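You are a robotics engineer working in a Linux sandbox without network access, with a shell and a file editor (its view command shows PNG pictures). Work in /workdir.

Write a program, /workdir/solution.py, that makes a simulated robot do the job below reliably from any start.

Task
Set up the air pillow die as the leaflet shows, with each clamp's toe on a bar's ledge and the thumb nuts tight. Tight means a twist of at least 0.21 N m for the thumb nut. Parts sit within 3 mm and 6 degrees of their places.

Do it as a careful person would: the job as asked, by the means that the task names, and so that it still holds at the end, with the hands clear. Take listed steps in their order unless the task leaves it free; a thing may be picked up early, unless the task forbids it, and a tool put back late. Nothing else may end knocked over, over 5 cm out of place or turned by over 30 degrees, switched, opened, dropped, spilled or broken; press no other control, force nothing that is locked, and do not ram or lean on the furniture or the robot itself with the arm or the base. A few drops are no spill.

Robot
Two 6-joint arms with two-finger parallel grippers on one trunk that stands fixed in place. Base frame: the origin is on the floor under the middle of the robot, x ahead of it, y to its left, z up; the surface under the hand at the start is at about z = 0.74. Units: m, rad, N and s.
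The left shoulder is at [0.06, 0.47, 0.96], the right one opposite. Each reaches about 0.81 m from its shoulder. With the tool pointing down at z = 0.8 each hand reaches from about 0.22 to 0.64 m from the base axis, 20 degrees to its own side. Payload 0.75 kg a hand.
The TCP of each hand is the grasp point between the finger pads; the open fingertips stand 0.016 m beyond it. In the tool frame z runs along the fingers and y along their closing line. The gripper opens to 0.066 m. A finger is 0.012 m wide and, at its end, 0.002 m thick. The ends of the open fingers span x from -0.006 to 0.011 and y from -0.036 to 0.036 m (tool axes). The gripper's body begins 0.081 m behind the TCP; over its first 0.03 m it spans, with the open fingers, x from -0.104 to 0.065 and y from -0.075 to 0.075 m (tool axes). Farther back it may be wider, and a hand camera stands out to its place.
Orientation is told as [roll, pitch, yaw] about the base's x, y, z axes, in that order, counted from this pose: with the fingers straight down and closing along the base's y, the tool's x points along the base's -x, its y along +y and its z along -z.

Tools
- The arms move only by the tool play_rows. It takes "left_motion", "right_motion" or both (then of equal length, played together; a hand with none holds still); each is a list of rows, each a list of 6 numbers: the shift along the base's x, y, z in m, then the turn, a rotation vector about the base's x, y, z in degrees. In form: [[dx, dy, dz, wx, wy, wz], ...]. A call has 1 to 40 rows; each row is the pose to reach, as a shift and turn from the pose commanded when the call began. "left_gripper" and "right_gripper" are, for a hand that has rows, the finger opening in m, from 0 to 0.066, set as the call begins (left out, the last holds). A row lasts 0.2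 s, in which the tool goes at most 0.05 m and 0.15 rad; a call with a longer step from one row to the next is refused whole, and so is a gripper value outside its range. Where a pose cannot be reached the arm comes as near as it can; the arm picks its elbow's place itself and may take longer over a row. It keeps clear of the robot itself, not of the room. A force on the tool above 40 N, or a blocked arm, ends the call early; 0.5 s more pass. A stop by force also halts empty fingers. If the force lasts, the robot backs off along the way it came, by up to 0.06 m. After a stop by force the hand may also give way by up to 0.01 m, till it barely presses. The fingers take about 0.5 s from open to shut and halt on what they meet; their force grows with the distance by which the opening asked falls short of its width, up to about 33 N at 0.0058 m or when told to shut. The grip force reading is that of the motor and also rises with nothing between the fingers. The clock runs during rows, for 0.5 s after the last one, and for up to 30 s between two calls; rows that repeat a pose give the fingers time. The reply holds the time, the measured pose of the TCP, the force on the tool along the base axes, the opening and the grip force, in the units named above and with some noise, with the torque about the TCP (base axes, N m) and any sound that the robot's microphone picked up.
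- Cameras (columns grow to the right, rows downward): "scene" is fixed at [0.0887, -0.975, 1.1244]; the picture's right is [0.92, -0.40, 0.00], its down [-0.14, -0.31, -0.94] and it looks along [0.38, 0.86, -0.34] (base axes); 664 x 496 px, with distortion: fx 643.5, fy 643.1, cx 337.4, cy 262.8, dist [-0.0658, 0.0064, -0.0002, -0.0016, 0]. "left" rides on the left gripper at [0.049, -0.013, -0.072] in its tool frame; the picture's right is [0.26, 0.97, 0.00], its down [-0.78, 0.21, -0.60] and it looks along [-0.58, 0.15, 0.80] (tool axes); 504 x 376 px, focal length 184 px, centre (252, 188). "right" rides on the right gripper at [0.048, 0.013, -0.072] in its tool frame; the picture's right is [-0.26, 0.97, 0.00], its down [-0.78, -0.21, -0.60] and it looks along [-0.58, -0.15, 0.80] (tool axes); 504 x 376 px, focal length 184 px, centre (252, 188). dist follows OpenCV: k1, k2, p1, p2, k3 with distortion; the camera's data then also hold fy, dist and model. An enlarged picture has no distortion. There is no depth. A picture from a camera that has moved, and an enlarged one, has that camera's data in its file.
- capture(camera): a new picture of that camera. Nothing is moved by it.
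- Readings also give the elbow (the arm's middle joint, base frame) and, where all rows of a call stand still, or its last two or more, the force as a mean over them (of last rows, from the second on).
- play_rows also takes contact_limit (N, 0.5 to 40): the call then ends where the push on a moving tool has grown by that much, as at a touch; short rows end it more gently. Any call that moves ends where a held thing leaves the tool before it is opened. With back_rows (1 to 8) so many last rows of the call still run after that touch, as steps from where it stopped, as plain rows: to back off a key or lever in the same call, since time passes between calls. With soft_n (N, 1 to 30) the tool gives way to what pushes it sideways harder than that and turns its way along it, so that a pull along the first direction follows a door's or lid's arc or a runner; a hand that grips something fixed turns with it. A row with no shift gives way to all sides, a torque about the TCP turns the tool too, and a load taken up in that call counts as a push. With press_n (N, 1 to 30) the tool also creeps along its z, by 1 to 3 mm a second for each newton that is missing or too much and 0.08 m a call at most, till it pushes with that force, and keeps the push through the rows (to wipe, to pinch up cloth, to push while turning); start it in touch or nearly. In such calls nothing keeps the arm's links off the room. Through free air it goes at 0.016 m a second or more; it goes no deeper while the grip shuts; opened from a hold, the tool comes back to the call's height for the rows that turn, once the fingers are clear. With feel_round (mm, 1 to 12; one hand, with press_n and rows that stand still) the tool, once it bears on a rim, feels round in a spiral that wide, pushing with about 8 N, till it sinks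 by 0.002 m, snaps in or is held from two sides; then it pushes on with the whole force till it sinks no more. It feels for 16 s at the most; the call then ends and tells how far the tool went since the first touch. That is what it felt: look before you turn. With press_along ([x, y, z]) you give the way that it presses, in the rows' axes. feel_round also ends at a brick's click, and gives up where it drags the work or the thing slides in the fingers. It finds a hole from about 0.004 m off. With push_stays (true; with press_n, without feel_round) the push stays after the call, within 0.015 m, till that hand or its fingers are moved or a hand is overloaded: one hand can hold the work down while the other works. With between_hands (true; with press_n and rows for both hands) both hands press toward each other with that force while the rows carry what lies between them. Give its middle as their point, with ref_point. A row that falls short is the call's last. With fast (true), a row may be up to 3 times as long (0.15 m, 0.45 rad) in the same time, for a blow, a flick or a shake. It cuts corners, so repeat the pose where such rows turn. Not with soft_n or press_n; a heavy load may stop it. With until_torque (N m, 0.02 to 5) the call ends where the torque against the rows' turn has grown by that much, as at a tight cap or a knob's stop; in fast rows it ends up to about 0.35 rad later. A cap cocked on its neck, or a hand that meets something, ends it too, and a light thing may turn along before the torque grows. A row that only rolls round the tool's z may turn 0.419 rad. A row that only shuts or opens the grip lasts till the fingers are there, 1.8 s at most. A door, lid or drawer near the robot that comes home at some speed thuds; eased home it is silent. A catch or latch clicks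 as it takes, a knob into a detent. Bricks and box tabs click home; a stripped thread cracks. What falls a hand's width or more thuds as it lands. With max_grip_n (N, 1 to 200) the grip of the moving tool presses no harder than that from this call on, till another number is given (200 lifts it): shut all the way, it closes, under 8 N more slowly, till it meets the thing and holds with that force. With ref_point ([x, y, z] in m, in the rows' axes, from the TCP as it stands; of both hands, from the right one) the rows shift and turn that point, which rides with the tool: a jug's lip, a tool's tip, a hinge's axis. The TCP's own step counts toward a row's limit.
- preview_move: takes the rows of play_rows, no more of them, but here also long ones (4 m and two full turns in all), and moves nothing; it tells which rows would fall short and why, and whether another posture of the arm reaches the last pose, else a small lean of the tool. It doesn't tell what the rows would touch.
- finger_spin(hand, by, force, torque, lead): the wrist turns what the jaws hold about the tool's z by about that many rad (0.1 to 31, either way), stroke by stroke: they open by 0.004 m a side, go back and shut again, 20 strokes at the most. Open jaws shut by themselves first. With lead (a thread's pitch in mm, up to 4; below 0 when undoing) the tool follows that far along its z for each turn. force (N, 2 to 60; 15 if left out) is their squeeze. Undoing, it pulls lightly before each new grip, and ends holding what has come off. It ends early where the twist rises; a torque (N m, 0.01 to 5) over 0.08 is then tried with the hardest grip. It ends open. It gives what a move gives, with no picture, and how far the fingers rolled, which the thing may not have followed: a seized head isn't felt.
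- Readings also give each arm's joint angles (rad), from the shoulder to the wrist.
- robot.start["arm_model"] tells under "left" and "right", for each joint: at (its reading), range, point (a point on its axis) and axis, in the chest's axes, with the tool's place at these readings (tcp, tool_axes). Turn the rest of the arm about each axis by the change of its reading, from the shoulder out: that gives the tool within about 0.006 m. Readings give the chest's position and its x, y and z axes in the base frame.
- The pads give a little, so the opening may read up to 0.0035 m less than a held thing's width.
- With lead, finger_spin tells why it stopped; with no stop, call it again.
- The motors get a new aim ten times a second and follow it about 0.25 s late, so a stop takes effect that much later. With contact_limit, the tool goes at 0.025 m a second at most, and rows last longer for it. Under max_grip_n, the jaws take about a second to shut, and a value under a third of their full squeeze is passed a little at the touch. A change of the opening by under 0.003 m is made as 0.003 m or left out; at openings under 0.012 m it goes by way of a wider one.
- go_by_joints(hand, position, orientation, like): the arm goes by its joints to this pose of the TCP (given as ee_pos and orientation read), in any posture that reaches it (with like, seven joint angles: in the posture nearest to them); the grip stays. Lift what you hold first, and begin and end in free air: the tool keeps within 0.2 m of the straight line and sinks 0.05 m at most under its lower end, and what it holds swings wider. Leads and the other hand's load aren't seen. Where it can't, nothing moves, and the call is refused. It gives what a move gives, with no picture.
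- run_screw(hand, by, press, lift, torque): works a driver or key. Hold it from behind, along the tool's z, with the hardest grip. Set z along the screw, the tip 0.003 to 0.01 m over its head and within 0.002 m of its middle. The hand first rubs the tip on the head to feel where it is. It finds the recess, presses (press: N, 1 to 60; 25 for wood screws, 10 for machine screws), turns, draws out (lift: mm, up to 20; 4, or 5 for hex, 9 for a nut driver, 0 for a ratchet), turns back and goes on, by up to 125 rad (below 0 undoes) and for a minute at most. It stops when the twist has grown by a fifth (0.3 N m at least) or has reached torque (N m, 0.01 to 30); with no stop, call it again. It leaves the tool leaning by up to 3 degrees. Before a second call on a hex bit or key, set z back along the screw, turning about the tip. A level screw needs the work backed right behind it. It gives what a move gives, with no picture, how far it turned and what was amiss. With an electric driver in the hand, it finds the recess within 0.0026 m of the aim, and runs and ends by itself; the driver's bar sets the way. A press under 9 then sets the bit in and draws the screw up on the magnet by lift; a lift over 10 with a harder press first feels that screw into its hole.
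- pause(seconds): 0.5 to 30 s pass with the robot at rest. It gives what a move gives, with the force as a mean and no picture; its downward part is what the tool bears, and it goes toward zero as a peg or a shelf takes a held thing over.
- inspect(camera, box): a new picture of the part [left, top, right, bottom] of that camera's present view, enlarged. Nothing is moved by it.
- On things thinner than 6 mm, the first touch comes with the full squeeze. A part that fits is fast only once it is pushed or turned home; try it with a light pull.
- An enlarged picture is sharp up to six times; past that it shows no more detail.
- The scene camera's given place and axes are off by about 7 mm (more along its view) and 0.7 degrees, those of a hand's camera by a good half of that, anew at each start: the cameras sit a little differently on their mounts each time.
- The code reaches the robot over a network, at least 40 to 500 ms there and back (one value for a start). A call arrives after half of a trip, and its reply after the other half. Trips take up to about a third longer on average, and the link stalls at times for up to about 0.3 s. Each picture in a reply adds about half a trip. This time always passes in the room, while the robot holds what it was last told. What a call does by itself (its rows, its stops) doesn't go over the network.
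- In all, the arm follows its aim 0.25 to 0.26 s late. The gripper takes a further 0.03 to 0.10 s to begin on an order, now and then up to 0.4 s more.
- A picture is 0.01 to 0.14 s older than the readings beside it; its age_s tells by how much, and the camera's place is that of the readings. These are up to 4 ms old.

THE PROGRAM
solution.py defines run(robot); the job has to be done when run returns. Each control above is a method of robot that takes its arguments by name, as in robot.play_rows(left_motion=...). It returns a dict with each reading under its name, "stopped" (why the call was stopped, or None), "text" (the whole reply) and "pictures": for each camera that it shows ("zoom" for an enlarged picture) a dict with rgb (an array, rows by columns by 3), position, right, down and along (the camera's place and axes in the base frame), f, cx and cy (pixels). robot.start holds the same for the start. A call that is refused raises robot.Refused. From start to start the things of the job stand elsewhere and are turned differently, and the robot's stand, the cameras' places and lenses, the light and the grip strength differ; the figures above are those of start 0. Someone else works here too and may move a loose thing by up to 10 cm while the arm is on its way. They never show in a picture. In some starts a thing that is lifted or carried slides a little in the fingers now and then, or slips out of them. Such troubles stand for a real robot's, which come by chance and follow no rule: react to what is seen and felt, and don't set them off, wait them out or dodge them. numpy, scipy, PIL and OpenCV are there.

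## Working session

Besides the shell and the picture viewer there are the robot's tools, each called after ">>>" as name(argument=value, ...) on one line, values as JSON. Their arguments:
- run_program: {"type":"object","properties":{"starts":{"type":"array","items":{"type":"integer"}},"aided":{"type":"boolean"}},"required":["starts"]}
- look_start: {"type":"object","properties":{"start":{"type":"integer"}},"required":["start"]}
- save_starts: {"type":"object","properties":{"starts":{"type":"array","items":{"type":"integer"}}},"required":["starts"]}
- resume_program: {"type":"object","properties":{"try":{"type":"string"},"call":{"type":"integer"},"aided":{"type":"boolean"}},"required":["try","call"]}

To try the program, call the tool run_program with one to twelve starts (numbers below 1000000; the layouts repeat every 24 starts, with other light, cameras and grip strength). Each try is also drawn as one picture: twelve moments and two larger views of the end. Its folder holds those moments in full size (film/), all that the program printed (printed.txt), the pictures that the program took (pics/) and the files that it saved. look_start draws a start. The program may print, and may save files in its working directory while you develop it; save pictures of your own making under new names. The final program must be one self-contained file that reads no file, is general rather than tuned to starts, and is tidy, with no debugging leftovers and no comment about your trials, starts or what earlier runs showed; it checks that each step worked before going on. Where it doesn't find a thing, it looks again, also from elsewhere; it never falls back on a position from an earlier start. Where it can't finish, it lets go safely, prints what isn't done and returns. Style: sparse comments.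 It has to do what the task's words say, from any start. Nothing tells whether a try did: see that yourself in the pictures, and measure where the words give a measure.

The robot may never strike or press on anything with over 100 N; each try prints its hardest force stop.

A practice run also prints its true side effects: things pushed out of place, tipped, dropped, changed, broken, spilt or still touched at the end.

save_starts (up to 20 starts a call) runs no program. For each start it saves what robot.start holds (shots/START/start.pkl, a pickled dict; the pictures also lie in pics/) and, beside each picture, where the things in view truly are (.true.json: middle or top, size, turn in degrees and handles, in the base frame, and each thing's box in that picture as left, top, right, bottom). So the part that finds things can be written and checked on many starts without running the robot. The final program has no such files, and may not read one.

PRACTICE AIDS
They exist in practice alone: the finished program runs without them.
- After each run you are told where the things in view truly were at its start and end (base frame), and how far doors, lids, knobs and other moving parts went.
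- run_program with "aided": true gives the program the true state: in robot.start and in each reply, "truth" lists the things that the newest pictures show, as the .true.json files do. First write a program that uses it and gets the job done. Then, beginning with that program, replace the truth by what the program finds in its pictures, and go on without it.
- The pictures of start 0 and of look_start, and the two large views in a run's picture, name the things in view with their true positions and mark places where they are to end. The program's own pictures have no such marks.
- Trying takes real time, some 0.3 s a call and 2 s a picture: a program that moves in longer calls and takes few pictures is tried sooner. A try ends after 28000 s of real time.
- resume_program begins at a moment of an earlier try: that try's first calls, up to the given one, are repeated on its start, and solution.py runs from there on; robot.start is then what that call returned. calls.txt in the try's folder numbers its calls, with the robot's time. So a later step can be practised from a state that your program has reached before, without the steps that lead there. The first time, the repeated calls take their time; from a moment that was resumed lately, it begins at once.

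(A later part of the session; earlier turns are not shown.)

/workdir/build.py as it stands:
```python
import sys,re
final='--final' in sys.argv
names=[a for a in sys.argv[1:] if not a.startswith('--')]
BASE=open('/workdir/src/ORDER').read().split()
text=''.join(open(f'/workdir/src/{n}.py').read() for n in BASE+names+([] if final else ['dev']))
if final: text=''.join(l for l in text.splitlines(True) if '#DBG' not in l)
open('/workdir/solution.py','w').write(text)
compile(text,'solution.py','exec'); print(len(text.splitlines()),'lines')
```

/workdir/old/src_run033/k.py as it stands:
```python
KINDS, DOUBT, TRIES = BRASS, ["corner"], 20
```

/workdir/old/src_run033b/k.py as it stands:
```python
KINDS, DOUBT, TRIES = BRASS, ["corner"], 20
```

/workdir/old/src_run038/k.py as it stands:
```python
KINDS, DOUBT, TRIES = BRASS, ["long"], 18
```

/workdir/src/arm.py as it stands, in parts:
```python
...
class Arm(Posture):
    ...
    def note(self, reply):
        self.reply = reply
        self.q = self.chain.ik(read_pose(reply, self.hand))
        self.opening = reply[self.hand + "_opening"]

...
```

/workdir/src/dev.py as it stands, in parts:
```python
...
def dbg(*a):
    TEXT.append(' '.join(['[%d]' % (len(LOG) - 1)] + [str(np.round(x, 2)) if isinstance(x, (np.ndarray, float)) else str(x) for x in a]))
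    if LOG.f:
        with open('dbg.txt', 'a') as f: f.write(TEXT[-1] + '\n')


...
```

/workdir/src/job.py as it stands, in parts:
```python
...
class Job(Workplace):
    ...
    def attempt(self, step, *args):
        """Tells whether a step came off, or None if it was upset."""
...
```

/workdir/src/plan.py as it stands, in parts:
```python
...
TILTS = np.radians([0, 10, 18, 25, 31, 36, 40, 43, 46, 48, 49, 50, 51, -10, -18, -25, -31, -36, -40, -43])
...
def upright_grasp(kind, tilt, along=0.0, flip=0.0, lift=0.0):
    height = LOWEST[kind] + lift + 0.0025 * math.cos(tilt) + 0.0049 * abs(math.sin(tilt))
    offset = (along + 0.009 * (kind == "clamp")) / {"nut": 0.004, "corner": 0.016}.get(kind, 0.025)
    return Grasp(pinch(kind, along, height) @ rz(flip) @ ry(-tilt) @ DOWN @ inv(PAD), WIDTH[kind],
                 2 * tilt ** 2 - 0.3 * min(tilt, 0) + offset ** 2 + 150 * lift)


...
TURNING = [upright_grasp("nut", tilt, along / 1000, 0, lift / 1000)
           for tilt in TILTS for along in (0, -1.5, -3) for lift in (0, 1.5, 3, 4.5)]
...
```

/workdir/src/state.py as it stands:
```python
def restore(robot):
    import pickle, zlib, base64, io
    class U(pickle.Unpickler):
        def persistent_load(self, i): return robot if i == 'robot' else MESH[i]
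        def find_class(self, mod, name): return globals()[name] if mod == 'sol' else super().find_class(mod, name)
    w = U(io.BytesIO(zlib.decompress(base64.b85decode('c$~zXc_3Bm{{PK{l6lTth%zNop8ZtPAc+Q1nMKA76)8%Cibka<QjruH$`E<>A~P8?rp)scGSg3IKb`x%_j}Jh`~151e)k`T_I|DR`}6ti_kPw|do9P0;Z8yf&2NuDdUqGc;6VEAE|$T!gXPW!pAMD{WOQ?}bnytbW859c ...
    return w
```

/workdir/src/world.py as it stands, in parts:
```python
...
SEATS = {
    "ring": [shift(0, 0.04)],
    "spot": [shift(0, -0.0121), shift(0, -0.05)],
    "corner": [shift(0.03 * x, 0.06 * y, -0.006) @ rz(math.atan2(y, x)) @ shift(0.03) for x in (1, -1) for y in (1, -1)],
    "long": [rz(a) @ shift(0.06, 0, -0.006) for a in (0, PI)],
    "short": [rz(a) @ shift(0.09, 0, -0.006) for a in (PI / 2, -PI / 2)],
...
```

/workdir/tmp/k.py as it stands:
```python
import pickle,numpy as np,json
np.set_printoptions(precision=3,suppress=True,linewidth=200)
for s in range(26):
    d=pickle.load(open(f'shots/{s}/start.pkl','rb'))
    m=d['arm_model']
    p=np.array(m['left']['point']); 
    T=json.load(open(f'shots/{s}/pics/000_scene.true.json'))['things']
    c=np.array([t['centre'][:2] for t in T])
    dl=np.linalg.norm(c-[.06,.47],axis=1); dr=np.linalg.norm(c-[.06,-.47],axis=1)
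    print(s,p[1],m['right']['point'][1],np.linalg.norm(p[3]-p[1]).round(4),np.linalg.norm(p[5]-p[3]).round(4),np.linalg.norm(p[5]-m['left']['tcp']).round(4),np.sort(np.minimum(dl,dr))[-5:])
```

```bash
cd /workdir && sed -n 1,175p src/plan.py && cat src/e14.py src/e13.py src/k.py snap.py 2>/dev/null; ls tmp | head -80
```

```text
LOWEST = {"ring": 0.009, "spot": 0.009, "corner": 0.012, "long": 0.01, "short": 0.01, "clamp": 0.002, "nut": 0.0035}
# How far above its seat a part first meets what guides it.
ENTRY = {"ring": 0.007, "spot": 0.009, "corner": 0.006, "long": 0.032, "short": 0.032, "clamp": 0.016, "nut": 0.0057}
PAD = shift(0.0033, 0, 0.0132)
CIRCLE = np.arange(180) * PI / 90
TILTS = np.radians([0, 10, 18, 25, 31, 36, 40, 43, 46, 48, 49, 50, 51, -10, -18, -25, -31, -36, -40, -43])


class Grasp:
    """A pose of the tool in a part's frame."""

    def __init__(self, tool, width, cost):
        self.tool, self.width, self.cost = tool, width, cost


def pinch(kind, along, height):
    """A frame in a part whose y is the usual closing line."""
    if kind in BARS:
        return shift(0, along, height) @ rz(PI / 2)
    if kind == "corner":
        return shift(-0.03) @ rz(along / 0.03) @ shift(0.03, 0, height) @ rz(PI / 2)
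    return shift(along, 0, height)


def upright_grasp(kind, tilt, along=0.0, flip=0.0, lift=0.0):
    height = LOWEST[kind] + lift + 0.0025 * math.cos(tilt) + 0.0049 * abs(math.sin(tilt))
    offset = (along + 0.009 * (kind == "clamp")) / {"nut": 0.004, "corner": 0.016}.get(kind, 0.025)
    return Grasp(pinch(kind, along, height) @ rz(flip) @ ry(-tilt) @ DOWN @ inv(PAD), WIDTH[kind],
                 2 * tilt ** 2 - 0.3 * min(tilt, 0) + offset ** 2 + 150 * lift)


def grasps(kind):
    along = {"long": (0, 10, -10, 20, -20, 30, -30, 36, -36), "short": (0, 10, -10, 18, -18), "corner": (0, 7, -7, 14, -14),
             "clamp": (-9, -13, -6, -3, 1), "nut": (0, -2)}.get(kind, (0,))
    return [upright_grasp(kind, tilt, a / 1000, flip)
            for tilt in TILTS for a in along for flip in (0, PI)[:1 + (kind not in ROUND)]]


GRASPS = {kind: grasps(kind) for kind in COUNT}
TURNING = [upright_grasp("nut", tilt, along / 1000, 0, lift / 1000)
           for tilt in TILTS for along in (0, -1.5, -3) for lift in (0, 1.5, 3, 4.5)]


def tools_of(chosen):
    return np.array([g.tool for g in chosen])[:, None]


def rate(arm, boxes, tools, opening, load=0.0, least=0.0005):
    """The cost of having the tool at each pose: infinite out of reach or in collision."""
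    q = arm.ik(tools)
    slack = arm.slack(q)
    cost = np.full(slack.shape, np.inf)
    good = (slack > 0) & (arm.slack(arm.ik(shift(z=0.05) @ tools, True)) > -0.02)
    if good.any():
        cloud = np.vstack([finger_points(opening), body_points(arm.side)])
        room = clearance(boxes[2:], tools[good], cloud, 0.005)
        room = np.minimum(room, clearance(boxes[:2], tools[good], cloud + [0, 0, 0, -0.003], 0.005))
        # The robot keeps off itself by its own readings.
        room[clearance([box(*TRUNK)], arm.chain.fk(q[good]), body_points(arm.side)) < -0.003] = -1
        cost[good] = np.where(room > least, 2 * (1 - room / 0.005) ** 2, np.inf) + 0.6 * np.exp(-slack[good] / 0.08)
        bend, strain = q[good][:, 2] - arm.chain.bend, arm.chain.torques(q[good], load)[:, 1] - HEAVY
        cost[good] += 0.25 / (bend ** 2 + 0.04) + 3 * np.maximum(strain + 0.2, 0) ** 2
    return cost + 0.03 * q[..., 5] ** 2 + 0.1 * q[..., 3] ** 2


def luck(part, count):
    """Costs that shuffle the choice of a grasp after each failure."""
    return min(part.failures, 4) * np.random.default_rng(part.failures).random(count)


def pick_costs(bench, arm, part):
    """For each grasp its cost, the part's pose once gripped, and the opening to come with.

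    A part whose sides cannot be met squarely is turned by the closing fingers.
    """
    kind, boxes, tools = part.kind, bench.boxes(part), tools_of(GRASPS[part.kind])
    pads, own = shift(*(tools @ PAD)[..., :3, 3].transpose(2, 0, 1)), [g.cost for g in GRASPS[kind]]
    best, sources, openings = np.full(len(tools), np.inf), np.tile(np.eye(4), (len(tools), 1, 1)), np.zeros(len(tools))
    for twist in np.radians([0] if kind in ROUND else [0, 12, 22, 32, 42, 52, 60]):
        extra = 1.2 * (twist > 0) + 3 * twist ** 2
        if best.min() < extra:
            break
        poses = part.pose @ (rz(CIRCLE[None, ::3]).repeat(len(tools), 0) if kind in ROUND
                             else pads @ rz(np.unique([twist, -twist])) @ inv(pads))
        opening = min(WIDTH[kind] / math.cos(twist) + 0.012 + 0.028 * math.tan(twist), 0.066)
        cost = rate(arm, boxes, poses @ tools, opening, MASS[kind])
        good = np.isfinite(cost)
        cloud = np.vstack([finger_points(opening) + [0, 0, 0, 0.001], body_points(arm.side)])
        clear = clearance(part.boxes(), (poses @ tools)[good], cloud) > 0
        if twist:
            clear &= clearance(boxes[1:], poses[good], part_points(part)) > 0.004
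        cost[good] += np.where(clear, extra, np.inf)
        k = np.flatnonzero(cost.min(1) + own < best)
        best[k], sources[k], openings[k] = (cost.min(1) + own)[k], poses[k, cost.argmin(1)[k]], opening
    return best + part.failures, sources, openings


def releases(kind):
    """Poses about its seat in which a part may be let go, to drop home from there, and what each costs."""
    if kind in BARS:
        lean = np.radians([0, 3, -3, 6, -6, 9, -9, 12, -12, -15, -18])
        poses = shift(0.003, 0, 0.003 * (lean != 0) + 0.009 * np.abs(np.sin(lean))) @ ry(lean) @ shift(-0.003, 0, -0.003 * (lean != 0))
        return poses, 0.5 * (lean != 0) + 40 * lean ** 2
    if kind == "clamp":
        height, lean, yaw = np.array([(0, 0, 0), (2.5, 0, 0), (7, 0, 0), (12, 0, 0)] + [
            (h, s * a, s * y) for s in (1, -1) for h, a, y in
            ((7, 6, 0), (12, 6, 0), (7, 0, 12), (7, 0, 18), (12, 0, 12), (12, 0, 16), (12, 0, 20), (12, 0, 25))]).T
        lean, yaw = np.radians([lean, yaw])
        return shift(z=height / 1000) @ rz(yaw) @ rx(lean), 0.12 * height + 4 * np.abs(lean) + 2 * (yaw != 0) + np.abs(yaw)
    return rz(CIRCLE[::3] if kind in ROUND else np.zeros(1)), 0.0


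def sweeps(arm, boxes, seat, tools, least=0.0005):
    """For each grasp of a nut on its stud: the cost of its best clockwise stroke, where that begins, and its length."""
    poses = seat @ rz(CIRCLE) @ tools
    cost = rate(arm, boxes, poses, WIDTH["nut"] + 0.008, least=least)
    roll = arm.ik(poses)[..., 5]
    cost[np.abs(roll - np.roll(roll, 1, 1)) > 1] = np.inf
    worst, best, out = cost, np.full(len(cost), np.inf), np.zeros((2, len(cost)))
    for k in range(1, len(CIRCLE)):
        worst = np.maximum(worst, np.roll(cost, k, 1))
        total = worst.min(1) + 2 / CIRCLE[k]
        better = (total < best) & (k > 4)
        best[better], out[0, better], out[1, better] = total[better], CIRCLE[worst.argmin(1)][better], CIRCLE[k]
    return best, *out


def seat_costs(arm, boxes, kind, seat, tools, least=0.0005):
    """For each grasp its cost at a seat, and the pose in which the part is let go."""
    if kind == "nut":
        seat = seat @ shift(z=ENTRY[kind] - 0.0005)
        cost, begin, _ = sweeps(arm, boxes, seat, tools, least)
        return cost / 2, seat @ rz(begin)
    poses, extra = releases(kind)
    cost = rate(arm, boxes, seat @ poses @ tools, WIDTH[kind] + 0.005, MASS[kind], least) + extra
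    return cost.min(1), seat @ poses[cost.argmin(1)]


def pushes(seat, side, places, lows, top):
    """Poses of the shut fingers against one side of a straight clamp, touching it below `top`, and their costs."""
    yaw, tilt, roll = np.radians(list(itertools.product(
        range(0, 360, 8), (0, 20, 32, 38, 41, 44, 47), (0, -15, 15, -30, 30, 180)))).T
    turned = rz(yaw) @ ry(-tilt) @ DOWN @ rz(roll)
    pts = apply(turned, finger_points(0)[:, :3])
    poses, costs = [], []
    for low, x in itertools.product(lows, places):
        z = low - pts[..., 2].min(1)
        tip = pts[np.arange(len(z)), np.where(pts[..., 2] + z[:, None] < top, side * pts[..., 1], 1).argmin(1)]
        poses.append(seat @ shift(x - tip[:, 0], side * 0.0119 - tip[:, 1], z) @ turned)
        costs.append(tilt ** 2 + 100 * (low - abs(x)))
    return np.vstack(poses), np.concatenate(costs)


def pinches(kind):
    """Every closing line that holds a part: its frame, the width there and what it costs."""
    if kind in ROUND:
        heights, tall = ((0.007, 0.0095), 0.014) if kind == "nut" else ((0.011,), 0.026)
        return [(shift(z=z), WIDTH[kind], 0) for z in heights] + [(shift(z=tall / 2) @ rx(PI / 2), tall, 1)] * (kind != "ring")
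    if kind == "clamp":
        return ([(shift(x, 0, z), 0.024, 0) for x in (-0.015, -0.008, 0.002) for z in (0.003, 0.007)]
                + [(shift(x, 0, 0.005) @ rx(PI / 2), 0.01, 0.3) for x in (-0.014, 0.008)]
                + [(shift(-0.01, 0, 0.003) @ rz(PI / 2), 0.048, 1)])
    places = {"long": (0, 0.015, -0.015, 0.03, -0.03), "short": (0, 0.012, -0.012), "corner": (0, 0.01, -0.01)}[kind]
    across = {"long": [], "short": [(shift(z=0.014), 0.0584, 0.5)], "corner": [(shift(-0.0045, 0, 0.015), 0.051, 0.3)]}[kind]
    return across + [(pinch(kind, a, 0.016) @ rx(turn), width, extra + (a / 0.025) ** 2)
                     for a in places for turn, width, extra in ((0, 0.012, 0), (PI / 2, 0.032, 0.5))]


def landings(kind, tools, openings):
    """For each grasp and each of the RESTS: the cost of letting go there, upright or leaning, and the part's pose."""
    rests, leans = RESTS[kind], np.radians(np.arange(-36, 37, 6))[:, None, None]
    line = (rests @ tools[:, None])[..., :3, 1]
    line = rz(np.arctan2(line[..., 1], line[..., 0]))


def run(robot):
    job = restore(robot)
    for arm in job.arms: arm.note(robot.start)
    for p in job.bench.parts:
        if p.seat is not None:
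            p.seat = next(s for s in SEATS[p.kind] if np.allclose(s, p.seat))
    nut = job.bench.seated(SEATS["nut"][STUD])
    both, every = job.arms, list(TURNING)
    far, near = both[FAR], both[1 - FAR]
    for felt in (0.45, 0.3, 0.0):
        nut.tight, nut.felt = False, felt
        for k in range(12):
            if nut.tight: break
            job.arms = [near] if not nut.low else [far]
            TURNING[:] = [g for g in every if abs(g.tool[2, 2] + math.cos(math.radians(49))) < 0.001] if nut.low else every
            job.attempt(job.tighten, nut)
        job.arms, TURNING[:] = both, every
        dbg("FAR DONE", nut.tight, nut.felt)
        arm, seat, boxes = near, nut.seat, job.bench.boxes(nut)
        own = np.array([g.cost for g in TURNING]) * 3
        _, tool, begin, span = min(((cost + extra, g.tool, begin, span) for g, extra, cost, begin, span in zip(TURNING, own, *sweeps(arm, boxes, seat, tools_of(TURNING), -0.001))), key=lambda way: way[0])
        job.use(arm)
        job.travel(arm, arm.ik(job.hover(arm, seat @ rz(begin) @ tool), True), opening=0.066)
        job.look(arm)
        begin -= 1.8
        arm.settle(seat @ shift(z=0.0003) @ rz(begin) @ tool, 0.001, 0.0012, opening=0.035)
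        arm.jaws(0)
        angle = begin
        dbg("STROKE", math.degrees(math.acos(-tool[2, 2])), arm.reply[arm.hand + "_finger_force"])
        for step in [0.02] * 36:
            arm.follow([arm.ik(seat @ rz(angle + step) @ tool)] , False)
            angle += step
            dbg("M", round(math.degrees(angle - begin), 1), round(math.degrees(wrap(heading(inv(seat) @ arm.pose @ inv(tool)) - begin)), 1), arm.twist(), arm.opening * 1000)
        arm.jaws(0.035)
        job.rise(arm, 0.03)


def run(robot):
    job = restore(robot)
    for arm in job.arms: arm.note(robot.start)
    for p in job.bench.parts:
        if p.seat is not None:
            p.seat = next(s for s in SEATS[p.kind] if np.allclose(s, p.seat))
            p.doubted |= p.kind in DOUBT
    tries = 0
    while job.open_seats() and job.open_seats()[0][0] in KINDS and tries < TRIES:
        tries += 1
        job.attempt(job.advance, *job.open_seats()[0])
STUD, FAR = 1, 1
a.png
b.png
ba.py
bench0.pkl
bench1.pkl
bench10.pkl
bench11.pkl
bench12.pkl
bench13.pkl
bench14.pkl
bench15.pkl
bench16.pkl
bench17.pkl
bench18.pkl
bench19.pkl
bench2.pkl
bench20.pkl
bench21.pkl
bench22.pkl
bench23.pkl
bench3.pkl
bench4.pkl
bench5.pkl
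bench6.pkl
bench7.pkl
bench8.pkl
bench9.pkl
c.png
cal.pkl
d.png
downs.py
ed.py
ed1.py
ed2.py
ed3.py
ed4.py
edit.py
edit1.py
edit2.py
edit3.py
epi.py
err.pkl
ev.sh
fake.py
far.py
far2.py
far3.py
far4.py
fing.pkl
fing.py
get.py
heel.py
idstat.py
k.py
layouts.pkl
lib.py
m0.png
m1.png
mem.py
models0.py
mont.py
nutplot.py
nutstat.py
over.py
p1.py
p2.py
p3.py
p4.py
plate_ba.pkl
plate_ba2.pkl
plate_ba3.pkl
plate_init.pkl
plates.pkl
plates.py
r1.py
r2.py
resc.py
s1.txt
s2.txt
seated_020_start1.pkl
```

```bash
cd /workdir && cat tmp/snap.py; cat tmp/sh.py; cat tmp/k.py; grep -n "TURN\|UPSET" runs/038_start161/dbg.txt | tail -30 | cut -c1-200
```

```text
"""snap.py RUN CALL -> src/state.py : the program's state just after that call."""
import sys,io,pickle,zlib,base64,contextlib
sys.path.insert(0,'/workdir/tmp')
from fake import *
run,call=sys.argv[1],int(sys.argv[2])
made=[]
def hook(m):
    init=m.Workplace.__init__
    def wrapped(self,*a,**k): made.append(self); init(self,*a,**k)
    m.Workplace.__init__=wrapped
    if hasattr(m,'restore'):
        r0=m.restore
        def r1(robot): made.append(r0(robot)); return made[-1]
        m.restore=r1
with contextlib.redirect_stdout(io.StringIO()): m=replay(run,upto=call,hook=hook)
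sys.modules['sol']=m
w=made[0]
for a in w.arms:
    if hasattr(a,'frame'):
        for k in('rgb','tone','maps'): a.frame.__dict__.pop(k,None)
class P(pickle.Pickler):
    def persistent_id(self,o):
        if type(o).__name__=='Logged': return 'robot'
        if type(o).__name__=='Mesh':
            return next(k for k,v in m.MESH.items() if v is o)
b=io.BytesIO(); P(b).dump(w)
open('/workdir/src/state.py','w').write('''

def restore(robot):
    import pickle, zlib, base64, io
    class U(pickle.Unpickler):
        def persistent_load(self, i): return robot if i == 'robot' else MESH[i]
        def find_class(self, mod, name): return globals()[name] if mod == 'sol' else super().find_class(mod, name)
    w = U(io.BytesIO(zlib.decompress(base64.b85decode(%r)))).load()
    return w
''' % base64.b85encode(zlib.compress(b.getvalue())).decode())
print('state at',call,[(p.kind,p.seat is not None) for p in w.bench.parts], w.active and w.active.hand)
import sys,re
run,a,b=sys.argv[1],int(sys.argv[2]),int(sys.argv[3]); skip=set(sys.argv[4:])|{'settle','cal','leaflet','params','fingers','haul','scene'}
out=[]
for l in open(f'/workdir/runs/{run}/dbg.txt'):
    m=re.match(r'\[(\d+)\]',l)
    if not m or not a<=int(m[1])<=b: continue
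    l=re.sub(r'\s+',' ',l.replace('np.float64','')); l=re.sub(r'(\d\.\d\d)\d+',r'\1',l); l=re.sub(r'(\d\d+)\.\d*',r'\1',l).replace('[ ','[').replace(' ]',']')
    w=l.split()
    if w[1] in skip: continue
    if w[1]=='identify' and w[2]=='False': l=w[0]+'idNone'
    if w[1]=='search': l=w[0]+'search'+l[l.index('[',3):l.index(']',8)+1]
    if w[1]=='seen': l=' '.join(w[:5])
    if w[1]=='inhand': l=' '.join(w[:4])
    if w[1]=='placed': l=' '.join(w[:4])+' ['+l.split('[')[2 if float(w[3])<float(w[2])+.1 else 3].split(']')[0]+']'
    if w[1]=='down': l=' '.join(w[:4])+' ['+' '.join(l.split('[')[2].split()[:3])+']'
    if w[1] in('tuck','pushed'): l=' '.join(w[:5])
    out.append(l[:135])
print(' '.join(('\n' if re.search('MOVE|CHAOS|RESULT|UPSET|TURN',o) else '')+o for o in out)[:int(__import__('os').environ.get('N',6000))])
import pickle,numpy as np,json
np.set_printoptions(precision=3,suppress=True,linewidth=200)
for s in range(26):
    d=pickle.load(open(f'shots/{s}/start.pkl','rb'))
    m=d['arm_model']
    p=np.array(m['left']['point']); 
    T=json.load(open(f'shots/{s}/pics/000_scene.true.json'))['things']
    c=np.array([t['centre'][:2] for t in T])
    dl=np.linalg.norm(c-[.06,.47],axis=1); dr=np.linalg.norm(c-[.06,-.47],axis=1)
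    print(s,p[1],m['right']['point'][1],np.linalg.norm(p[3]-p[1]).round(4),np.linalg.norm(p[5]-p[3]).round(4),np.linalg.norm(p[5]-m['left']['tcp']).round(4),np.sort(np.minimum(dl,dr))[-5:])
448:[917]  TURN right 8.07 49.0 24.49 50.0 30.0 0.64 1273.9
582:[1261]  TURN right 10.2 49.0 24.49 50.0 30.0 0.64 1729.6
651:[1404] UPSET stopped in row 2 (right hand): the held thing left the tool; the commanded pose is now the measured one
652:[1407]  TURN right 10.2 49.0 24.49 50.0 30.0 0.64 1917.4
656:[1414] UPSET stopped in row 5 (right hand): the held thing left the tool; the commanded pose is now the measured one
657:[1417]  TURN right 10.19 49.0 24.49 50.0 30.0 0.64 1929.2
681:[1456] UPSET stopped in row 3 (right hand): the held thing left the tool; the commanded pose is now the measured one
682:[1459]  TURN right 10.11 48.0 24.6 50.0 30.0 0.63 1980.2
688:[1469] UPSET stopped in row 3 (right hand): the held thing left the tool; the commanded pose is now the measured one
689:[1472]  TURN right 10.11 48.0 24.6 50.0 30.0 0.63 1996.1
693:[1487] UPSET stopped in row 6 (right hand): the held thing left the tool; the commanded pose is now the measured one
694:[1490]  TURN right 10.1 48.0 24.6 50.0 30.0 0.63 2018.4
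721:[1544] UPSET stopped in row 6 (left hand): the force on the tool passed its limit at 40 N (the readings are from after the stop); the commanded pose is now the measured one
723:[1554]  TURN left 2.64 31.0 21.18 274.0 92.0 0.93 2105.2
727:[1565] UPSET stopped in row 11 (left hand): the force on the tool passed its limit at 40 N (the readings are from after the stop); the commanded pose is now the measured one
728:[1568]  TURN left 2.64 31.0 21.18 274.0 92.0 0.93 2126.2
780:[1678]  TURN left 3.05 25.0 21.19 272.0 86.0 0.81 2311.8
934:[1891]  TURN right 1.68 0.0 20.7 32.0 324.0 0.74 2588.5
953:[1942]  TURN right 2.13 10.0 21.89 284.0 120.0 0.9 2704.1
1038:[2062]  TURN right 1.71 0.0 20.7 286.0 324.0 0.75 2865.9
1057:[2109]  TURN right 1.75 0.0 19.2 286.0 324.0 0.75 2974.9
```

```bash
cd /workdir && cat src/arm.py
```

```text
HEAVY = 11.6
MOST_BIAS = np.array([10, 18, 18, 10, 14, 12]) / 1000


def nominal_eye(side):
    axes = [[0.2565 * side, -0.7755, -0.577], [0.9665, 0.2057 * side, 0.1535 * side], [0, -0.597, 0.802]]
    return pose(axes, (0.0485, -0.0127 * side, -0.072))


def between(a, b, f):
    t = a @ spin(f * rotvec(inv(a) @ b))
    t[:3, 3] = a[:3, 3] + f * (b[:3, 3] - a[:3, 3])
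    return t


def strides(a, b, reach, turn):
    """How many steps of at most `reach` and `turn` lie between poses."""
    d = apart(b, a)
    return np.maximum(norm(d[..., :3]) / reach, norm(d[..., 3:]) / turn)


class Upset(Exception):
    """A move was cut short, or a load has left the fingers."""


class Posture:
    """An arm's true kinematics, learnt from its camera's sights of the plate."""

    # Doubt in the base's pose, the joints' zeros, their flex and the camera's mount.
    DOUBT = np.r_[0.03, 0.03, 0.005, 0.005, 0.005, 0.02, 0.025, 0.008, 0.008, 0.07, 0.04, 0.07, 0.0005,
                  [0.001] * 3, [0.007] * 3]
    NOISE = np.diag(np.r_[[0.00025] * 3, [0.0012] * 3] ** 2)
    ELBOW = 0.17

    def __init__(self, chain, base):
        self.chain, self.side = chain, np.sign(chain.shoulder[1])
        self.base0, self.eye0 = base, nominal_eye(self.side)
        self.tool = inv(self.eye0)
        self.load = 0.0
        self.forget()

    def forget(self):
        self.sights, self.cover = [], np.diag(self.DOUBT ** 2)
        self.adopt(np.zeros(len(self.DOUBT)))

    def adopt(self, p):
        self.params = p
        self.base, self.eye = nudge(self.base0, p[:6]), nudge(self.eye0, p[13:])
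        self.zero, self.flex = p[6:12], p[12]
        self.shoulder = apply(self.base, self.chain.shoulder)

    def camera(self, q, load=None):
        sag = self.flex * self.chain.torques(q, self.load if load is None else load)
        return self.base @ self.chain.fk(q + self.zero + sag) @ self.eye

    def fk(self, q):
        return self.camera(q) @ self.tool

    def ik(self, t, clip=False):
        """Joint readings for a tool pose; with clip, a pose out of reach is drawn toward the shoulder."""
        q = self.chain.ik(inv(self.base) @ t @ inv(self.eye @ self.tool), (self.ELBOW + 0.03) * clip) - self.zero
        return q - self.flex * self.chain.torques(q, self.load)

    def slack(self, q):
        """How far the joints are from their limits, a straight elbow and a straight wrist."""
        low = np.maximum(self.chain.limits[0] + 0.06, [-2, -2, self.chain.bend + self.ELBOW, -2.2, 0.3, -4])
        high = np.minimum(self.chain.limits[1] - [0.06, 0, 0.06, 0.06, 0.06, 0.06], [2, 2, 2.7, 2.2, 4, 4])
        return np.minimum(q - low, high - q).min(-1)

    def slopes(self, function):
        p, value, columns = self.params, function(), []
        for step in np.eye(len(p)) * 1e-6:
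            self.adopt(p + step)
            columns.append((function() - value) / 1e-6)
        self.adopt(p)
        return value, np.stack(columns, -1)

    def doubt(self, q):
        """Covariance of the plate's pose as the camera should see it, about the camera."""
        cam = self.camera(q)
        _, jac = self.slopes(lambda: apart(inv(self.camera(q)), inv(cam), cam[:3, 3]))
        return jac @ self.cover @ jac.T + self.NOISE

    def learn(self, q, fit):
        weight = inv(inv(fit.info / 2 + np.eye(6) * 10) + self.NOISE)
        self.sights.append((q, self.load, fit.t, inv(fit.t)[:3, 3], weight))
        qs, loads, seen, eyes, weights = map(np.array, zip(*self.sights))
        for _ in range(4 if len(qs) < 8 else 2):
            miss, jac = self.slopes(lambda: apart(inv(self.camera(qs, loads)), seen, eyes))
            chi = np.einsum("ni,nij,nj->n", miss, weights, miss)
            trust = 1 / (1 + chi / 15) if len(qs) > 3 else np.ones(len(qs))
            pull = jac.swapaxes(1, 2) @ weights * trust[:, None, None]
            self.cover = inv((pull @ jac).sum(0) + np.diag(self.DOUBT ** -2))
            self.adopt(self.params - self.cover @ ((pull @ miss[..., None]).sum(0)[:, 0] + self.params / self.DOUBT ** 2))
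        self.chi = chi  #DBG


class Arm(Posture):
    """Drives the soft joints: each aim leads its goal by the joint's sag and friction."""

    def __init__(self, robot, hand, base):
        super().__init__(Chain(robot.start["arm_model"][hand], np.array(robot.start["chest position"])), base)
        self.robot, self.hand = robot, hand
        self.held, self.grasp, self.lost = None, None, True
        self.bias = np.zeros((2, 6))
        self.note(robot.start)
        self.aim = self.q.copy()

    def note(self, reply):
        self.reply = reply
        self.q = self.chain.ik(read_pose(reply, self.hand))
        self.opening = reply[self.hand + "_opening"]

    @property
    def pose(self):
        return self.fk(self.q)

    def play(self, q):
        """The middle and half width of the band round its aim in which each joint sticks."""
        torque = self.chain.torques(q, self.load)
        sag = (np.array([0, 2.2, 0, 0, 0, 0]) + np.array([0, 2.25, 2.05, 10, 5.5, 0]) * torque) / 1000
        stick = (np.array([2.5, 4.6, 4.5, 2.5, 1, 2.5]) + np.array([0, 1.28, 0.5, 0, 0, 0]) * np.abs(torque)) / 1000
        return sag + self.bias.mean(0), np.maximum(stick + (self.bias[1] - self.bias[0]) / 2, 0)

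    def sync(self, q):
        aim = q - self.play(q)[0]
        t = self.chain.fk(aim)
        with contextlib.suppress(self.robot.Refused):
            self.note(self.robot.go_by_joints(
                hand=self.hand, position=t[:3, 3].tolist(), like=np.insert(aim * self.chain.sign, 2, 0).tolist(),
                orientation=Rotation.from_matrix((t @ DOWN)[:3, :3]).as_euler("xyz").tolist()))
            self.aim, self.lost = aim, False

    def send(self, aims, opening=None, **options):
        aims = np.array([self.aim, *np.clip(aims, *self.chain.limits + [[0.001], [-0.001]])])
        poses = self.chain.fk(aims)
        counts = np.floor(strides(poses[:-1], poses[1:], 0.047, 0.142)).astype(int) + 1
        aims = np.vstack([np.linspace(a, b, n + 1)[1:] for a, b, n in zip(aims, aims[1:], counts)])
        if opening is not None:
            options[self.hand + "_gripper"] = opening
        for part in np.array_split(aims, len(aims) // 40 + 1):
            start, poses = self.chain.fk(self.aim), self.chain.fk(part)
            rows = np.c_[poses[:, :3, 3] - start[:3, 3], np.degrees(rotvec(poses @ inv(start)))]
            try:
                self.note(self.robot.play_rows(**{self.hand + "_motion": rows.tolist()}, **options))
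            except self.robot.Refused as why:
                raise Upset(why) from why
            self.aim = part[-1]
            if self.reply["stopped"] or "out of reach" in self.reply["text"]:
                self.aim, self.lost = self.q - self.play(self.q)[0], True
            if self.reply["stopped"] or self.dropped():
                raise Upset(self.reply["stopped"] or "the load has gone")

    def dropped(self):
        return self.held is not None and self.opening < 0.007

    def strained(self, q):
        return self.chain.torques(q, self.load)[1] > HEAVY

    def follow(self, path, free=True, **options):
        """Lead the joints through a list of readings; in free air, learn from the miss."""
        q, way, turned, aims = self.q.copy(), np.zeros(6), self.q.copy(), []
        before = self.q  #DBG
        for a, b in zip([self.q, *path], path):
            for goal in np.linspace(a, b, 2 + self.strained(a) * int(max(a[1] - b[1], 0) / 0.012))[1:]:
                (sag, stick), moves = self.play(goal), np.abs(goal - q) > 0.0005
                sign = np.where(moves, np.sign(goal - q), way)
                turned, way, q = np.where(sign != way, q, turned), sign, np.where(moves, goal, q)
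                aims.append(q - sag + way * stick)
                if way[1] < 0 and self.strained(q):
                    self.send(aims, **options)
                    self.await_shoulder(q[1])
                    aims, free = aims[-1:], False
        self.send(aims + [aims[-1], q - sag], **options)
        keep("follow", hand=self.hand, before=before, goal=q, q=self.q, edge=aims[-1], aim=self.aim, way=way, turned=turned, n=len(path), load=self.load, free=free)  #DBG
        self.lost |= free and np.abs(self.q - q).max() > 0.035
        if free and not self.lost:
            for j in np.flatnonzero((q - turned) * way > 0.003):
                self.bias[int(way[j] < 0), j] += 0.25 * np.clip(self.q[j] - q[j], -0.008, 0.008)
            self.bias = self.bias.clip(-MOST_BIAS, MOST_BIAS)

    def await_shoulder(self, angle):
        """At the end of its strength the shoulder only creeps upward."""
        for _ in range(10):
            if self.q[1] < angle + 0.002:
                break
            self.note(self.robot.pause(seconds=min(500 * (self.q[1] - angle), 4)))
        if _ > 0: dbg("   haul", _, (self.q[1] - angle) * 1000, self.chain.torques(self.q, self.load)[1], self.reply["time_s"])  #DBG

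    def line(self, goal, step=0.01, start=None):
        start = self.pose if start is None else start
        n = int(strides(start, goal, step, min(0.12, 8 * step))) + 1
        return list(self.ik(np.array([between(start, goal, (i + 1) / n) for i in range(n)]), True))

    def arc(self, a, b, speed=1.0):
        fine = np.linspace(a, b, 25)
        poses = self.chain.fk(fine)
        way = np.r_[0, np.cumsum(strides(poses[:-1], poses[1:], 0.04 * speed, 0.135))]
        return list(a + np.outer(np.interp(np.linspace(0, way[-1], int(way[-1]) + 2), way, np.linspace(0, 1, 25)), b - a)[1:])

    def miss(self, goal):
        now = self.pose
        return np.r_[now[:3, 3] - goal[:3, 3], rotvec(now @ inv(goal))]

    def settle(self, goal, side, up, step=0.008, tries=12, **options):
        """Go to a pose, upward first, and again till the miss is small."""
        for k in range(tries):
            via = shift(z=max(goal[2, 3] - self.pose[2, 3], 0)) @ self.pose
            self.follow(self.line(via, step) * bool(via[2, 3] > self.pose[2, 3] + 0.003) + self.line(goal, step, via), **options)
            miss = self.miss(goal)
            if max(norm(miss[:2]) / side, abs(miss[2]) / up, norm(miss[3:]) / 0.012) < 1 + k / 10:
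                break
        dbg("   settle", k, miss * 1000)  #DBG
        return miss

    def jaws(self, opening):
        self.send([self.aim], opening)

    def twist(self):
        """The torque that holds back a clockwise turn about the vertical, from the last joint's effort and lag."""
        axis = read_pose(self.reply, self.hand)[:3, 2]
        return (axis @ self.reply[self.hand + "_wrist_torque"] + 8.5 * (self.q[5] - self.aim[5])) / 2 / axis[2]

    def shot(self, box=None):
        if box is None:
            return self.robot.capture(camera=self.hand)["pictures"][self.hand]
        return self.robot.inspect(camera=self.hand, box=[int(b) for b in box])["pictures"]["zoom"]

    def picture(self, box=None):
        pic = Picture(self.shot(box))
        pic.hide_fingers(self.tool, self.opening)
        if box is None:
            self.frame = pic
        return pic
```

```bash
cd /workdir && sed -n 582,720p runs/038_start161/dbg.txt | grep -v "settle\|cal \|fingers" | sed 's/  */ /g' | cut -c1-150 | head -100
```

```text
[1261] TURN right 10.2 49.0 24.49 50.0 30.0 0.64 1729.6
[1264] height 0.75 245 1.18 [-0.33 -0.32 1.33 -2.63 3.21 -0.05]
[1269] grip 26.3 0.12 0.0 [ 0.02 -0.53 0.94 0.63 -2.44 -2.79]
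[1270] step 0.52 1.23 -0.22 26.4 [-0.29 -0.06 0.81 8.43 -0.96 -4.59]
[1281] grip 26.4 -0.15 0.52 [ 0.09 -0.02 -1.22 -0.35 0.34 -8.13]
[1282] step 0.52 1.12 -0.1 26.4 [-0.69 -0.13 -0.39 0.97 3.86 -1.63]
[1296] grip 26.3 -0.15 1.05 [ 1. 0.86 3.15 -0.75 -0.94 -1.65]
[1297] step 0.52 1.02 -0.1 26.3 [ 0.97 0.23 2.73 9.31 -0.67 -3.11]
[1305] grip 26.3 0.09 1.57 [ 0.66 0.34 1.2 3.78 -6.92 0.53]
[1306] step 0.52 0.91 -0.13 26.3 [-0.92 -0.54 1.94 7.46 1.86 -4.48]
[1314] height 0.77 272 0.91 [-0.03 -0.55 0.66 -1.73 1.84 -0.03]
[1315] grip 26.3 -0.06 2.09 [ 0.26 -0.17 -0.08 -2.36 -1.61 0.18]
[1316] step 0.52 0.55 -0.04 26.4 [-0.79 -0.35 0.34 5.31 0.7 1.33]
[1321] grip 26.3 0.02 2.62 [ 0.46 -0.05 1.08 0.27 -0.34 1.36]
[1322] step 0.27 0.5 -0.11 26.3 [ 0.27 0.12 0.88 9.04 -2.77 -4.92]
[1323] step 0.1 0.48 -0.1 26.3 [ 0.22 -0.1 1.12 7.52 0.27 -3.29]
[1324] step 0.1 0.46 -0.04 26.3 [-0.16 -0.08 1.12 7.69 -1.99 -0.8 ]
[1325] step 0.05 0.45 -0.07 26.4 [ 0.44 0.19 0.59 -2.19 -4.46 -3.79]
[1332] height 0.8 272 0.45 [-0.12 -0.47 0.55 -2.12 3.13 -0.03]
[1333] grip 26.3 0.13 3.14 [-0.38 -1.01 -0.87 -4.09 -3.87 1.61]
[1334] step 0.23 0.5 -0.01 26.4 [-0.6 -0.65 -1.22 5.15 6.75 -4.61]
[1335] step 0.1 0.48 -0.2 26.4 [-0.52 -0.68 -1.13 1.59 3.51 -6.98]
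[1336] step 0.1 0.46 0.01 26.3 [-0.43 -0.49 -1.11 2.86 4.34 -2.12]
[1337] step 0.1 0.44 0.04 26.3 [-0.4 -0.08 -1.05 -1.86 8.52 -4.25]
[1342] grip 26.3 -0.02 3.67 [ 0.22 -0.14 -0.6 -0.74 -3.89 -3.13]
[1343] step 0.1 0.42 0.05 26.3 [ 0.08 0.02 -0.6 0.63 3.64 0.19]
[1344] step 0.1 0.4 0.05 26.4 [-0.23 -0.25 -0.18 6.64 -0.2 -1.91]
[1345] step 0.1 0.38 -0.05 26.3 [-0. -0.28 -0.69 4.84 -0.83 -3.59]
[1346] step 0.1 0.36 0.01 26.3 [-0.01 -0.22 -0.42 5.38 3.38 -2.23]
[1347] step 0.1 0.34 -0.15 26.3 [-0.49 -0.41 0.19 1.99 5.99 -7.72]
[1348] step 0.02 0.34 0.14 26.3 [-0.12 -0.26 0.03 0.59 5.6 1.76]
[1359] height 0.77 270 0.34 [-0.46 -0.18 0.23 -1.26 3.26 -0.05]
[1360] grip 26.3 0.25 4.19 [-0.24 -0.6 -0.77 0.14 -4.04 4.52]
[1361] step 0.1 0.21 0.0 26.3 [-0.41 -0.7 -0.21 1.64 6.37 -3.98]
[1362] step 0.1 0.19 -0.22 26.3 [ -0.69 -0.56 -0.47 5.19 4.78 -11.52]
[1363] step 0.1 0.17 -0.13 26.4 [ 0.05 -0.23 -0.81 2.21 7.42 -8.21]
[1364] step 0.1 0.15 -0.06 26.4 [ 0.22 -0.08 -0.89 1.39 4.2 -7.64]
[1365] step 0.1 0.13 -0.14 26.4 [-0.15 -0.27 -0.46 4.47 -1.03 -3.77]
[1366] step 0.02 0.12 -0.12 26.3 [-0.15 -0.23 -0.5 4.87 -4.43 -3.38]
[1371] grip 26.3 0.05 4.71 [ 0.59 0.14 1.53 0.62 -3.35 3.93]
[1372] step 0.1 0.1 -0.19 26.3 [ 0.51 0.23 1.54 -2.37 4.12 -3.61]
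[1373] step 0.1 0.08 -0.13 26.3 [ 0.52 0.13 1.04 6.26 0.38 -9.66]
[1374] step 0.1 0.06 -0.21 26.3 [ 0.39 0.15 0.94 10.74 1.96 -7.75]
[1375] step 0.1 0.04 -0.02 26.3 [ 1.06 0.41 0.76 6.21 1.91 -5.87]
[1376] step 0.1 0.02 0.01 26.3 [ 1.15 0.4 1.12 6.31 2.17 -6.53]
[1377] step 0.02 0.02 0.09 26.3 [ 0.66 0.34 1.36 1.64 2.34 -5.07]
[1389] height 0.77 277 0.02 [-0.02 -0.39 0.13 -1.41 2.2 -0.04]
[1390] grip 26.3 0.15 5.24 [ 0.53 0.27 1.15 0.16 -6.42 0.45]
[1391] step 0.1 0.11 0.04 26.4 [-0.2 -0.34 1.68 5.85 -2.05 -3.9 ]
[1392] step 0.1 0.09 -0.02 26.3 [ 0.28 -0.32 1.36 7.68 -2.67 -6.91]
[1393] step 0.1 0.07 -0.23 26.3 [ 0.12 -0.15 1.17 7.24 -2.44 -8.31]
[1394] step 0.1 0.05 -0.1 26.4 [ 0.43 -0.08 1.38 7.64 0.12 -3.72]
[1395] step 0.1 0.03 -0.0 26.4 [ 0.67 0.33 0.94 2.86 -5.07 0.57]
[1396] step 0.02 0.03 0.09 26.4 [ 0.51 0.4 1.18 0.33 0.47 -0.64]
[1401] grip 26.3 -0.05 5.76 [ 0.54 0.36 2.69 -0.57 -1.32 2.03]
[1402] step 0.1 0.01 0.11 26.4 [ 0.36 -0.12 2.27 0.68 -6.05 0.85]
[1403] step 0.1 0.0 -0.01 26.4 [ 0.97 -0.02 4.56 4.18 -8.45 -1.26]
[1404] UPSET stopped in row 2 (right hand): the held thing left the tool; the commanded pose is now the measured one
[1407] TURN right 10.2 49.0 24.49 50.0 30.0 0.64 1917.4
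[1410] height 0.77 244 0.13 [ 0.85 0.5 2.72 -0.89 0.48 0.05]
[1413] grip 26.3 -0.12 0.0 [ 0.19 0.22 0.29 1.67 0.28 -2.29]
[1414] UPSET stopped in row 5 (right hand): the held thing left the tool; the commanded pose is now the measured one
[1417] TURN right 10.19 49.0 24.49 50.0 30.0 0.64 1929.2
[1420] height 0.78 249 2.72 [-0.24 -0.46 -0.1 -2.62 3.72 0.03]
[1423] grip 26.4 0.04 0.0 [ 0.2 0.24 1.11 -0.69 -1.26 0.67]
[1424] step 0.1 0.0 0.13 26.4 [ 0.17 -0.15 0.93 0.2 -2.7 3.39]
[1425] step 0.1 0.0 0.18 26.7 [-0.07 -0.57 0.94 -5.56 -4.49 9.3 ]
[1426] step 0.1 0.0 0.18 27.0 [ 0.79 0.23 1.26 3.27 -1.29 3.86]
[1427] step 0.1 0.0 -0.03 26.9 [-0.24 -0.25 1.58 10.25 3.53 -3.15]
[1428] step 0.1 0.0 -0.19 26.3 [ 1.01 0.34 4.14 10.19 0.53 -8.98]
[1429] step 0.02 0.0 0.0 26.3 [ 1.38 0.53 3.98 4.01 -4.41 -3.58]
[1436] grip 26.4 -0.02 0.52 [-0.04 0.01 0.74 1.7 -1.66 0.79]
[1437] step 0.1 0.0 0.13 26.4 [ 0.18 -0.57 0.81 -1.28 -4.07 2.97]
[1438] step 0.1 0.0 0.24 26.4 [-1.22 -1.04 0.82 -4.69 -4.83 7.43]
[1439] step 0.1 0.0 0.02 26.9 [ 0.19 -0.04 1.4 1.32 -2.13 0.26]
[1440] step 0.1 0.0 -0.11 26.8 [ 0.72 0.35 1.8 8.1 0.73 -7.68]
[1441] step 0.1 0.0 -0.09 26.4 [ 0.21 0.03 1.47 8.52 2.99 -7.96]
[1442] step 0.02 0.0 -0.16 26.4 [ 0.57 0.21 1.17 7.12 -0.91 -9.57]
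[1451] height 0.71 269 0.0 [-0.05 -0.16 -0.11 -1.52 1.63 -0.03]
[1452] grip 26.4 0.14 1.05 [-0.16 -0.34 0.29 1.66 0.94 3.28]
[1453] step 0.1 0.0 0.09 26.3 [-1.02 -1.16 0.41 0.66 2.4 -1.33]
[1454] step 0.1 0.0 0.11 26.5 [ -1.26 -1.46 0.24 -11.78 -6.51 6.96]
[1455] step 0.1 0.0 0.01 26.8 [-0.47 -0.37 1.29 -1.37 2.17 -0.36]
[1456] UPSET stopped in row 3 (right hand): the held thing left the tool; the commanded pose is now the measured one
[1459] TURN right 10.11 48.0 24.6 50.0 30.0 0.63 1980.2
[1462] height 0.74 243 0.0 [-0.26 -0.34 -0.04 -4.72 3.23 -0.04]
[1466] grip 26.3 -0.07 0.0 [ 0.71 0.96 2.56 0.98 -3.05 2.84]
[1467] step 0.1 0.0 -0.08 26.3 [ 1.59 1.18 2.38 1.04 -0.79 2.61]
[1468] step 0.1 0.0 0.12 26.5 [ 1.07 0.12 1.57 -1.11 -8.58 4.59]
[1469] UPSET stopped in row 3 (right hand): the held thing left the tool; the commanded pose is now the measured one
[1472] TURN right 10.11 48.0 24.6 50.0 30.0 0.63 1996.1
[1475] height 0.75 238 0.0 [ 0.02 -0.19 0.74 -3.93 2.33 -0.03]
[1486] grip 26.3 0.14 0.0 [-0.99 -1.3 -1.82 -1.11 1.14 -1.95]
[1487] UPSET stopped in row 6 (right hand): the held thing left the tool; the commanded pose is now the measured one
[1490] TURN right 10.1 48.0 24.6 50.0 30.0 0.63 2018.4
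[1493] height 0.74 240 0.74 [-0.22 -0.46 -0.35 -3.5 5. -0.02]
[1497] grip 26.3 0.15 0.0 [-0.52 -0.84 -1.93 1.28 3.67 -0.89]
[1498] step 0.1 0.0 0.16 26.3 [-1.26 -1.72 -1.61 -4.36 6.29 3.34]
[1499] step 0.1 0.0 0.22 26.7 [ -1.03 -1.02 -1.49 -10.15 1.62 9.61]
[1500] step 0.1 0.0 0.15 26.9 [ 0.26 0.01 -0.57 1.56 -0.25 2.05]
```

```bash
cd /workdir && cat tmp/get.py && cat tmp/fake.py | head -60 && ls tmp/*.pkl | grep -i "161\|state" ; cat src/ORDER; cat tmp/ed.py
```

```text
"""state(run, call) -> module, job (cached)"""
import sys,io,os,pickle,contextlib,importlib.util
sys.path.insert(0,'/workdir/tmp')
from fake import *
def state(run,call,path='/workdir/solution.py'):
    f=f'/workdir/tmp/st_{run}_{call}.pkl'
    if not os.path.exists(f):
        made=[]
        def hook(m):
            init=m.Workplace.__init__
            def wrapped(self,*a,**k): made.append(self); init(self,*a,**k)
            m.Workplace.__init__=wrapped
        with contextlib.redirect_stdout(io.StringIO()): m=replay(run,upto=call,hook=hook)
        sys.modules['sol']=m; w=made[0]
        class P(pickle.Pickler):
            def persistent_id(self,o):
                if type(o).__name__=='Logged': return 'robot'
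                if type(o).__name__=='Mesh': return next(k for k,v in m.MESH.items() if v is o)
        with open(f,'wb') as h: P(h).dump(w)
    spec=importlib.util.spec_from_file_location('sol',path); m=importlib.util.module_from_spec(spec); spec.loader.exec_module(m); sys.modules['sol']=m
    class U(pickle.Unpickler):
        def persistent_load(self,i): return None if i=='robot' else m.MESH[i]
    w=U(open(f,'rb')).load()
    for p in w.bench.parts:
        if p.seat is not None: p.seat=next(s for s in m.SEATS[p.kind] if np.allclose(s,p.seat))
    np.set_printoptions(precision=2,suppress=True,linewidth=200)
    return m,w
"""Replay a run's log against the current solution.py (as long as calls agree)."""
import sys,pickle,cv2,numpy as np,importlib.util
def readlog(p):
    f=open(p,'rb'); out=[]
    while True:
        try: x=pickle.load(f)
        except Exception: return out
        if isinstance(x,list): return x
        out.append(x)
class Stop(BaseException): pass
class Replay:
    class Refused(Exception): pass
    def __init__(self,run,upto=10**9,strict=False):
        self.L=readlog(f'/workdir/runs/{run}/log.pkl'); self.start=self.L[0][2]; self.i=0; self.upto=upto; self.strict=strict
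    def __getattr__(self,name):
        def call(**k):
            self.i+=1
            if self.i>=len(self.L) or self.i>self.upto: raise Stop('end')
            n,kk,r=self.L[self.i]
            if n!=name: raise Stop(f'diverged at {self.i}: {name} vs {n}')
            if isinstance(r,str): raise self.Refused(r)
            r=dict(r)
            if r.get('pictures'): r['pictures']={c:{**p,'rgb':cv2.imdecode(p['rgb'],1)} for c,p in r['pictures'].items()}
            return r
        return call
def replay(run,path=None,upto=10**9,hook=None):
    spec=importlib.util.spec_from_file_location('sol',path or f'/workdir/runs/{run}/solution.py'); m=importlib.util.module_from_spec(spec); spec.loader.exec_module(m)
    if hook: hook(m)
    try: m.run(Replay(run,upto))
    except Stop as e:
        print('stopped:',e); tb=e.__traceback__; fr=[]
        while tb: fr.append(tb.tb_frame); tb=tb.tb_next
        m.FRAMES={f.f_code.co_name:f.f_locals for f in fr}
    return m
if __name__=='__main__': replay(sys.argv[1],sys.argv[2] if len(sys.argv)>2 else None)
tmp/st_038_start161_1332.pkl
kin mesh models vis arm world see move plan
def sub(f,a,b,n=1):
    s=open(f'/workdir/src/{f}.py').read(); assert s.count(a)==n,(f,a,s.count(a)); open(f'/workdir/src/{f}.py','w').write(s.replace(a,b))
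def cut(f,a,b,new):
    s=open(f'/workdir/src/{f}.py').read(); assert s.count(a)==1,(a,s.count(a)); i=s.index(a); j=s.index(b,i+1) if b else len(s)
    open(f'/workdir/src/{f}.py','w').write(s[:i]+new+s[j:])
```

```bash
cd /workdir && (time python tmp/snap.py 038_start161 1261) 2>&1 | tail -5 | cut -c1-700
```

```text
state at 1261 [('nut', False), ('nut', False), ('nut', False), ('ring', True), ('spot', True), ('spot', True), ('corner', True), ('corner', True), ('corner', True), ('long', True), ('long', True), ('corner', True), ('short', True), ('short', True), ('clamp', True), ('clamp', True), ('clamp', True), ('clamp', True), ('nut', True)] right

real	1m43.340s
user	1m46.154s
sys	0m1.282s
```

```bash
cd /workdir && cat > src/e15.py <<'EOF'


def run(robot):
    job = restore(robot)
    for arm in job.arms: arm.note(robot.start)
    for p in job.bench.parts:
        if p.seat is not None:
            p.seat = next(s for s in SEATS[p.kind] if np.allclose(s, p.seat))
    nut = next(p for p in job.bench.parts if p.kind == "nut" and p.seat is not None)
    for along in (1.5, 3, 0, 1.5, 3, 0):
        TURNING[:] = [upright_grasp("nut", tilt, along / 1000, 0, lift / 1000) for tilt in TILTS for lift in (0, 1.5, 3, 4.5)]
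        nut.tight, nut.felt, nut.failures = False, 0.0, 0
        dbg("VARIANT", along)
        for k in range(5):
            if nut.tight: break
            job.attempt(job.tighten, nut)
        dbg("RESULT", along, k, nut.tight, nut.felt)
EOF
python build.py job state e15; tail -3 runs/038_start161/calls.txt | cut -c1-200; sed -n 1259,1264p runs/038_start161/calls.txt | cut -c1-160
```

```text
2414 lines
2184 3080.2 s play_rows
2185 3080.2 s inspect
2186 3083.6 s play_rows
1259 1729.6 s play_rows
1260 1729.6 s capture
1261 1730.0 s inspect
1262 1732.8 s play_rows
1263 1732.8 s capture
1264 1733.1 s inspect
```

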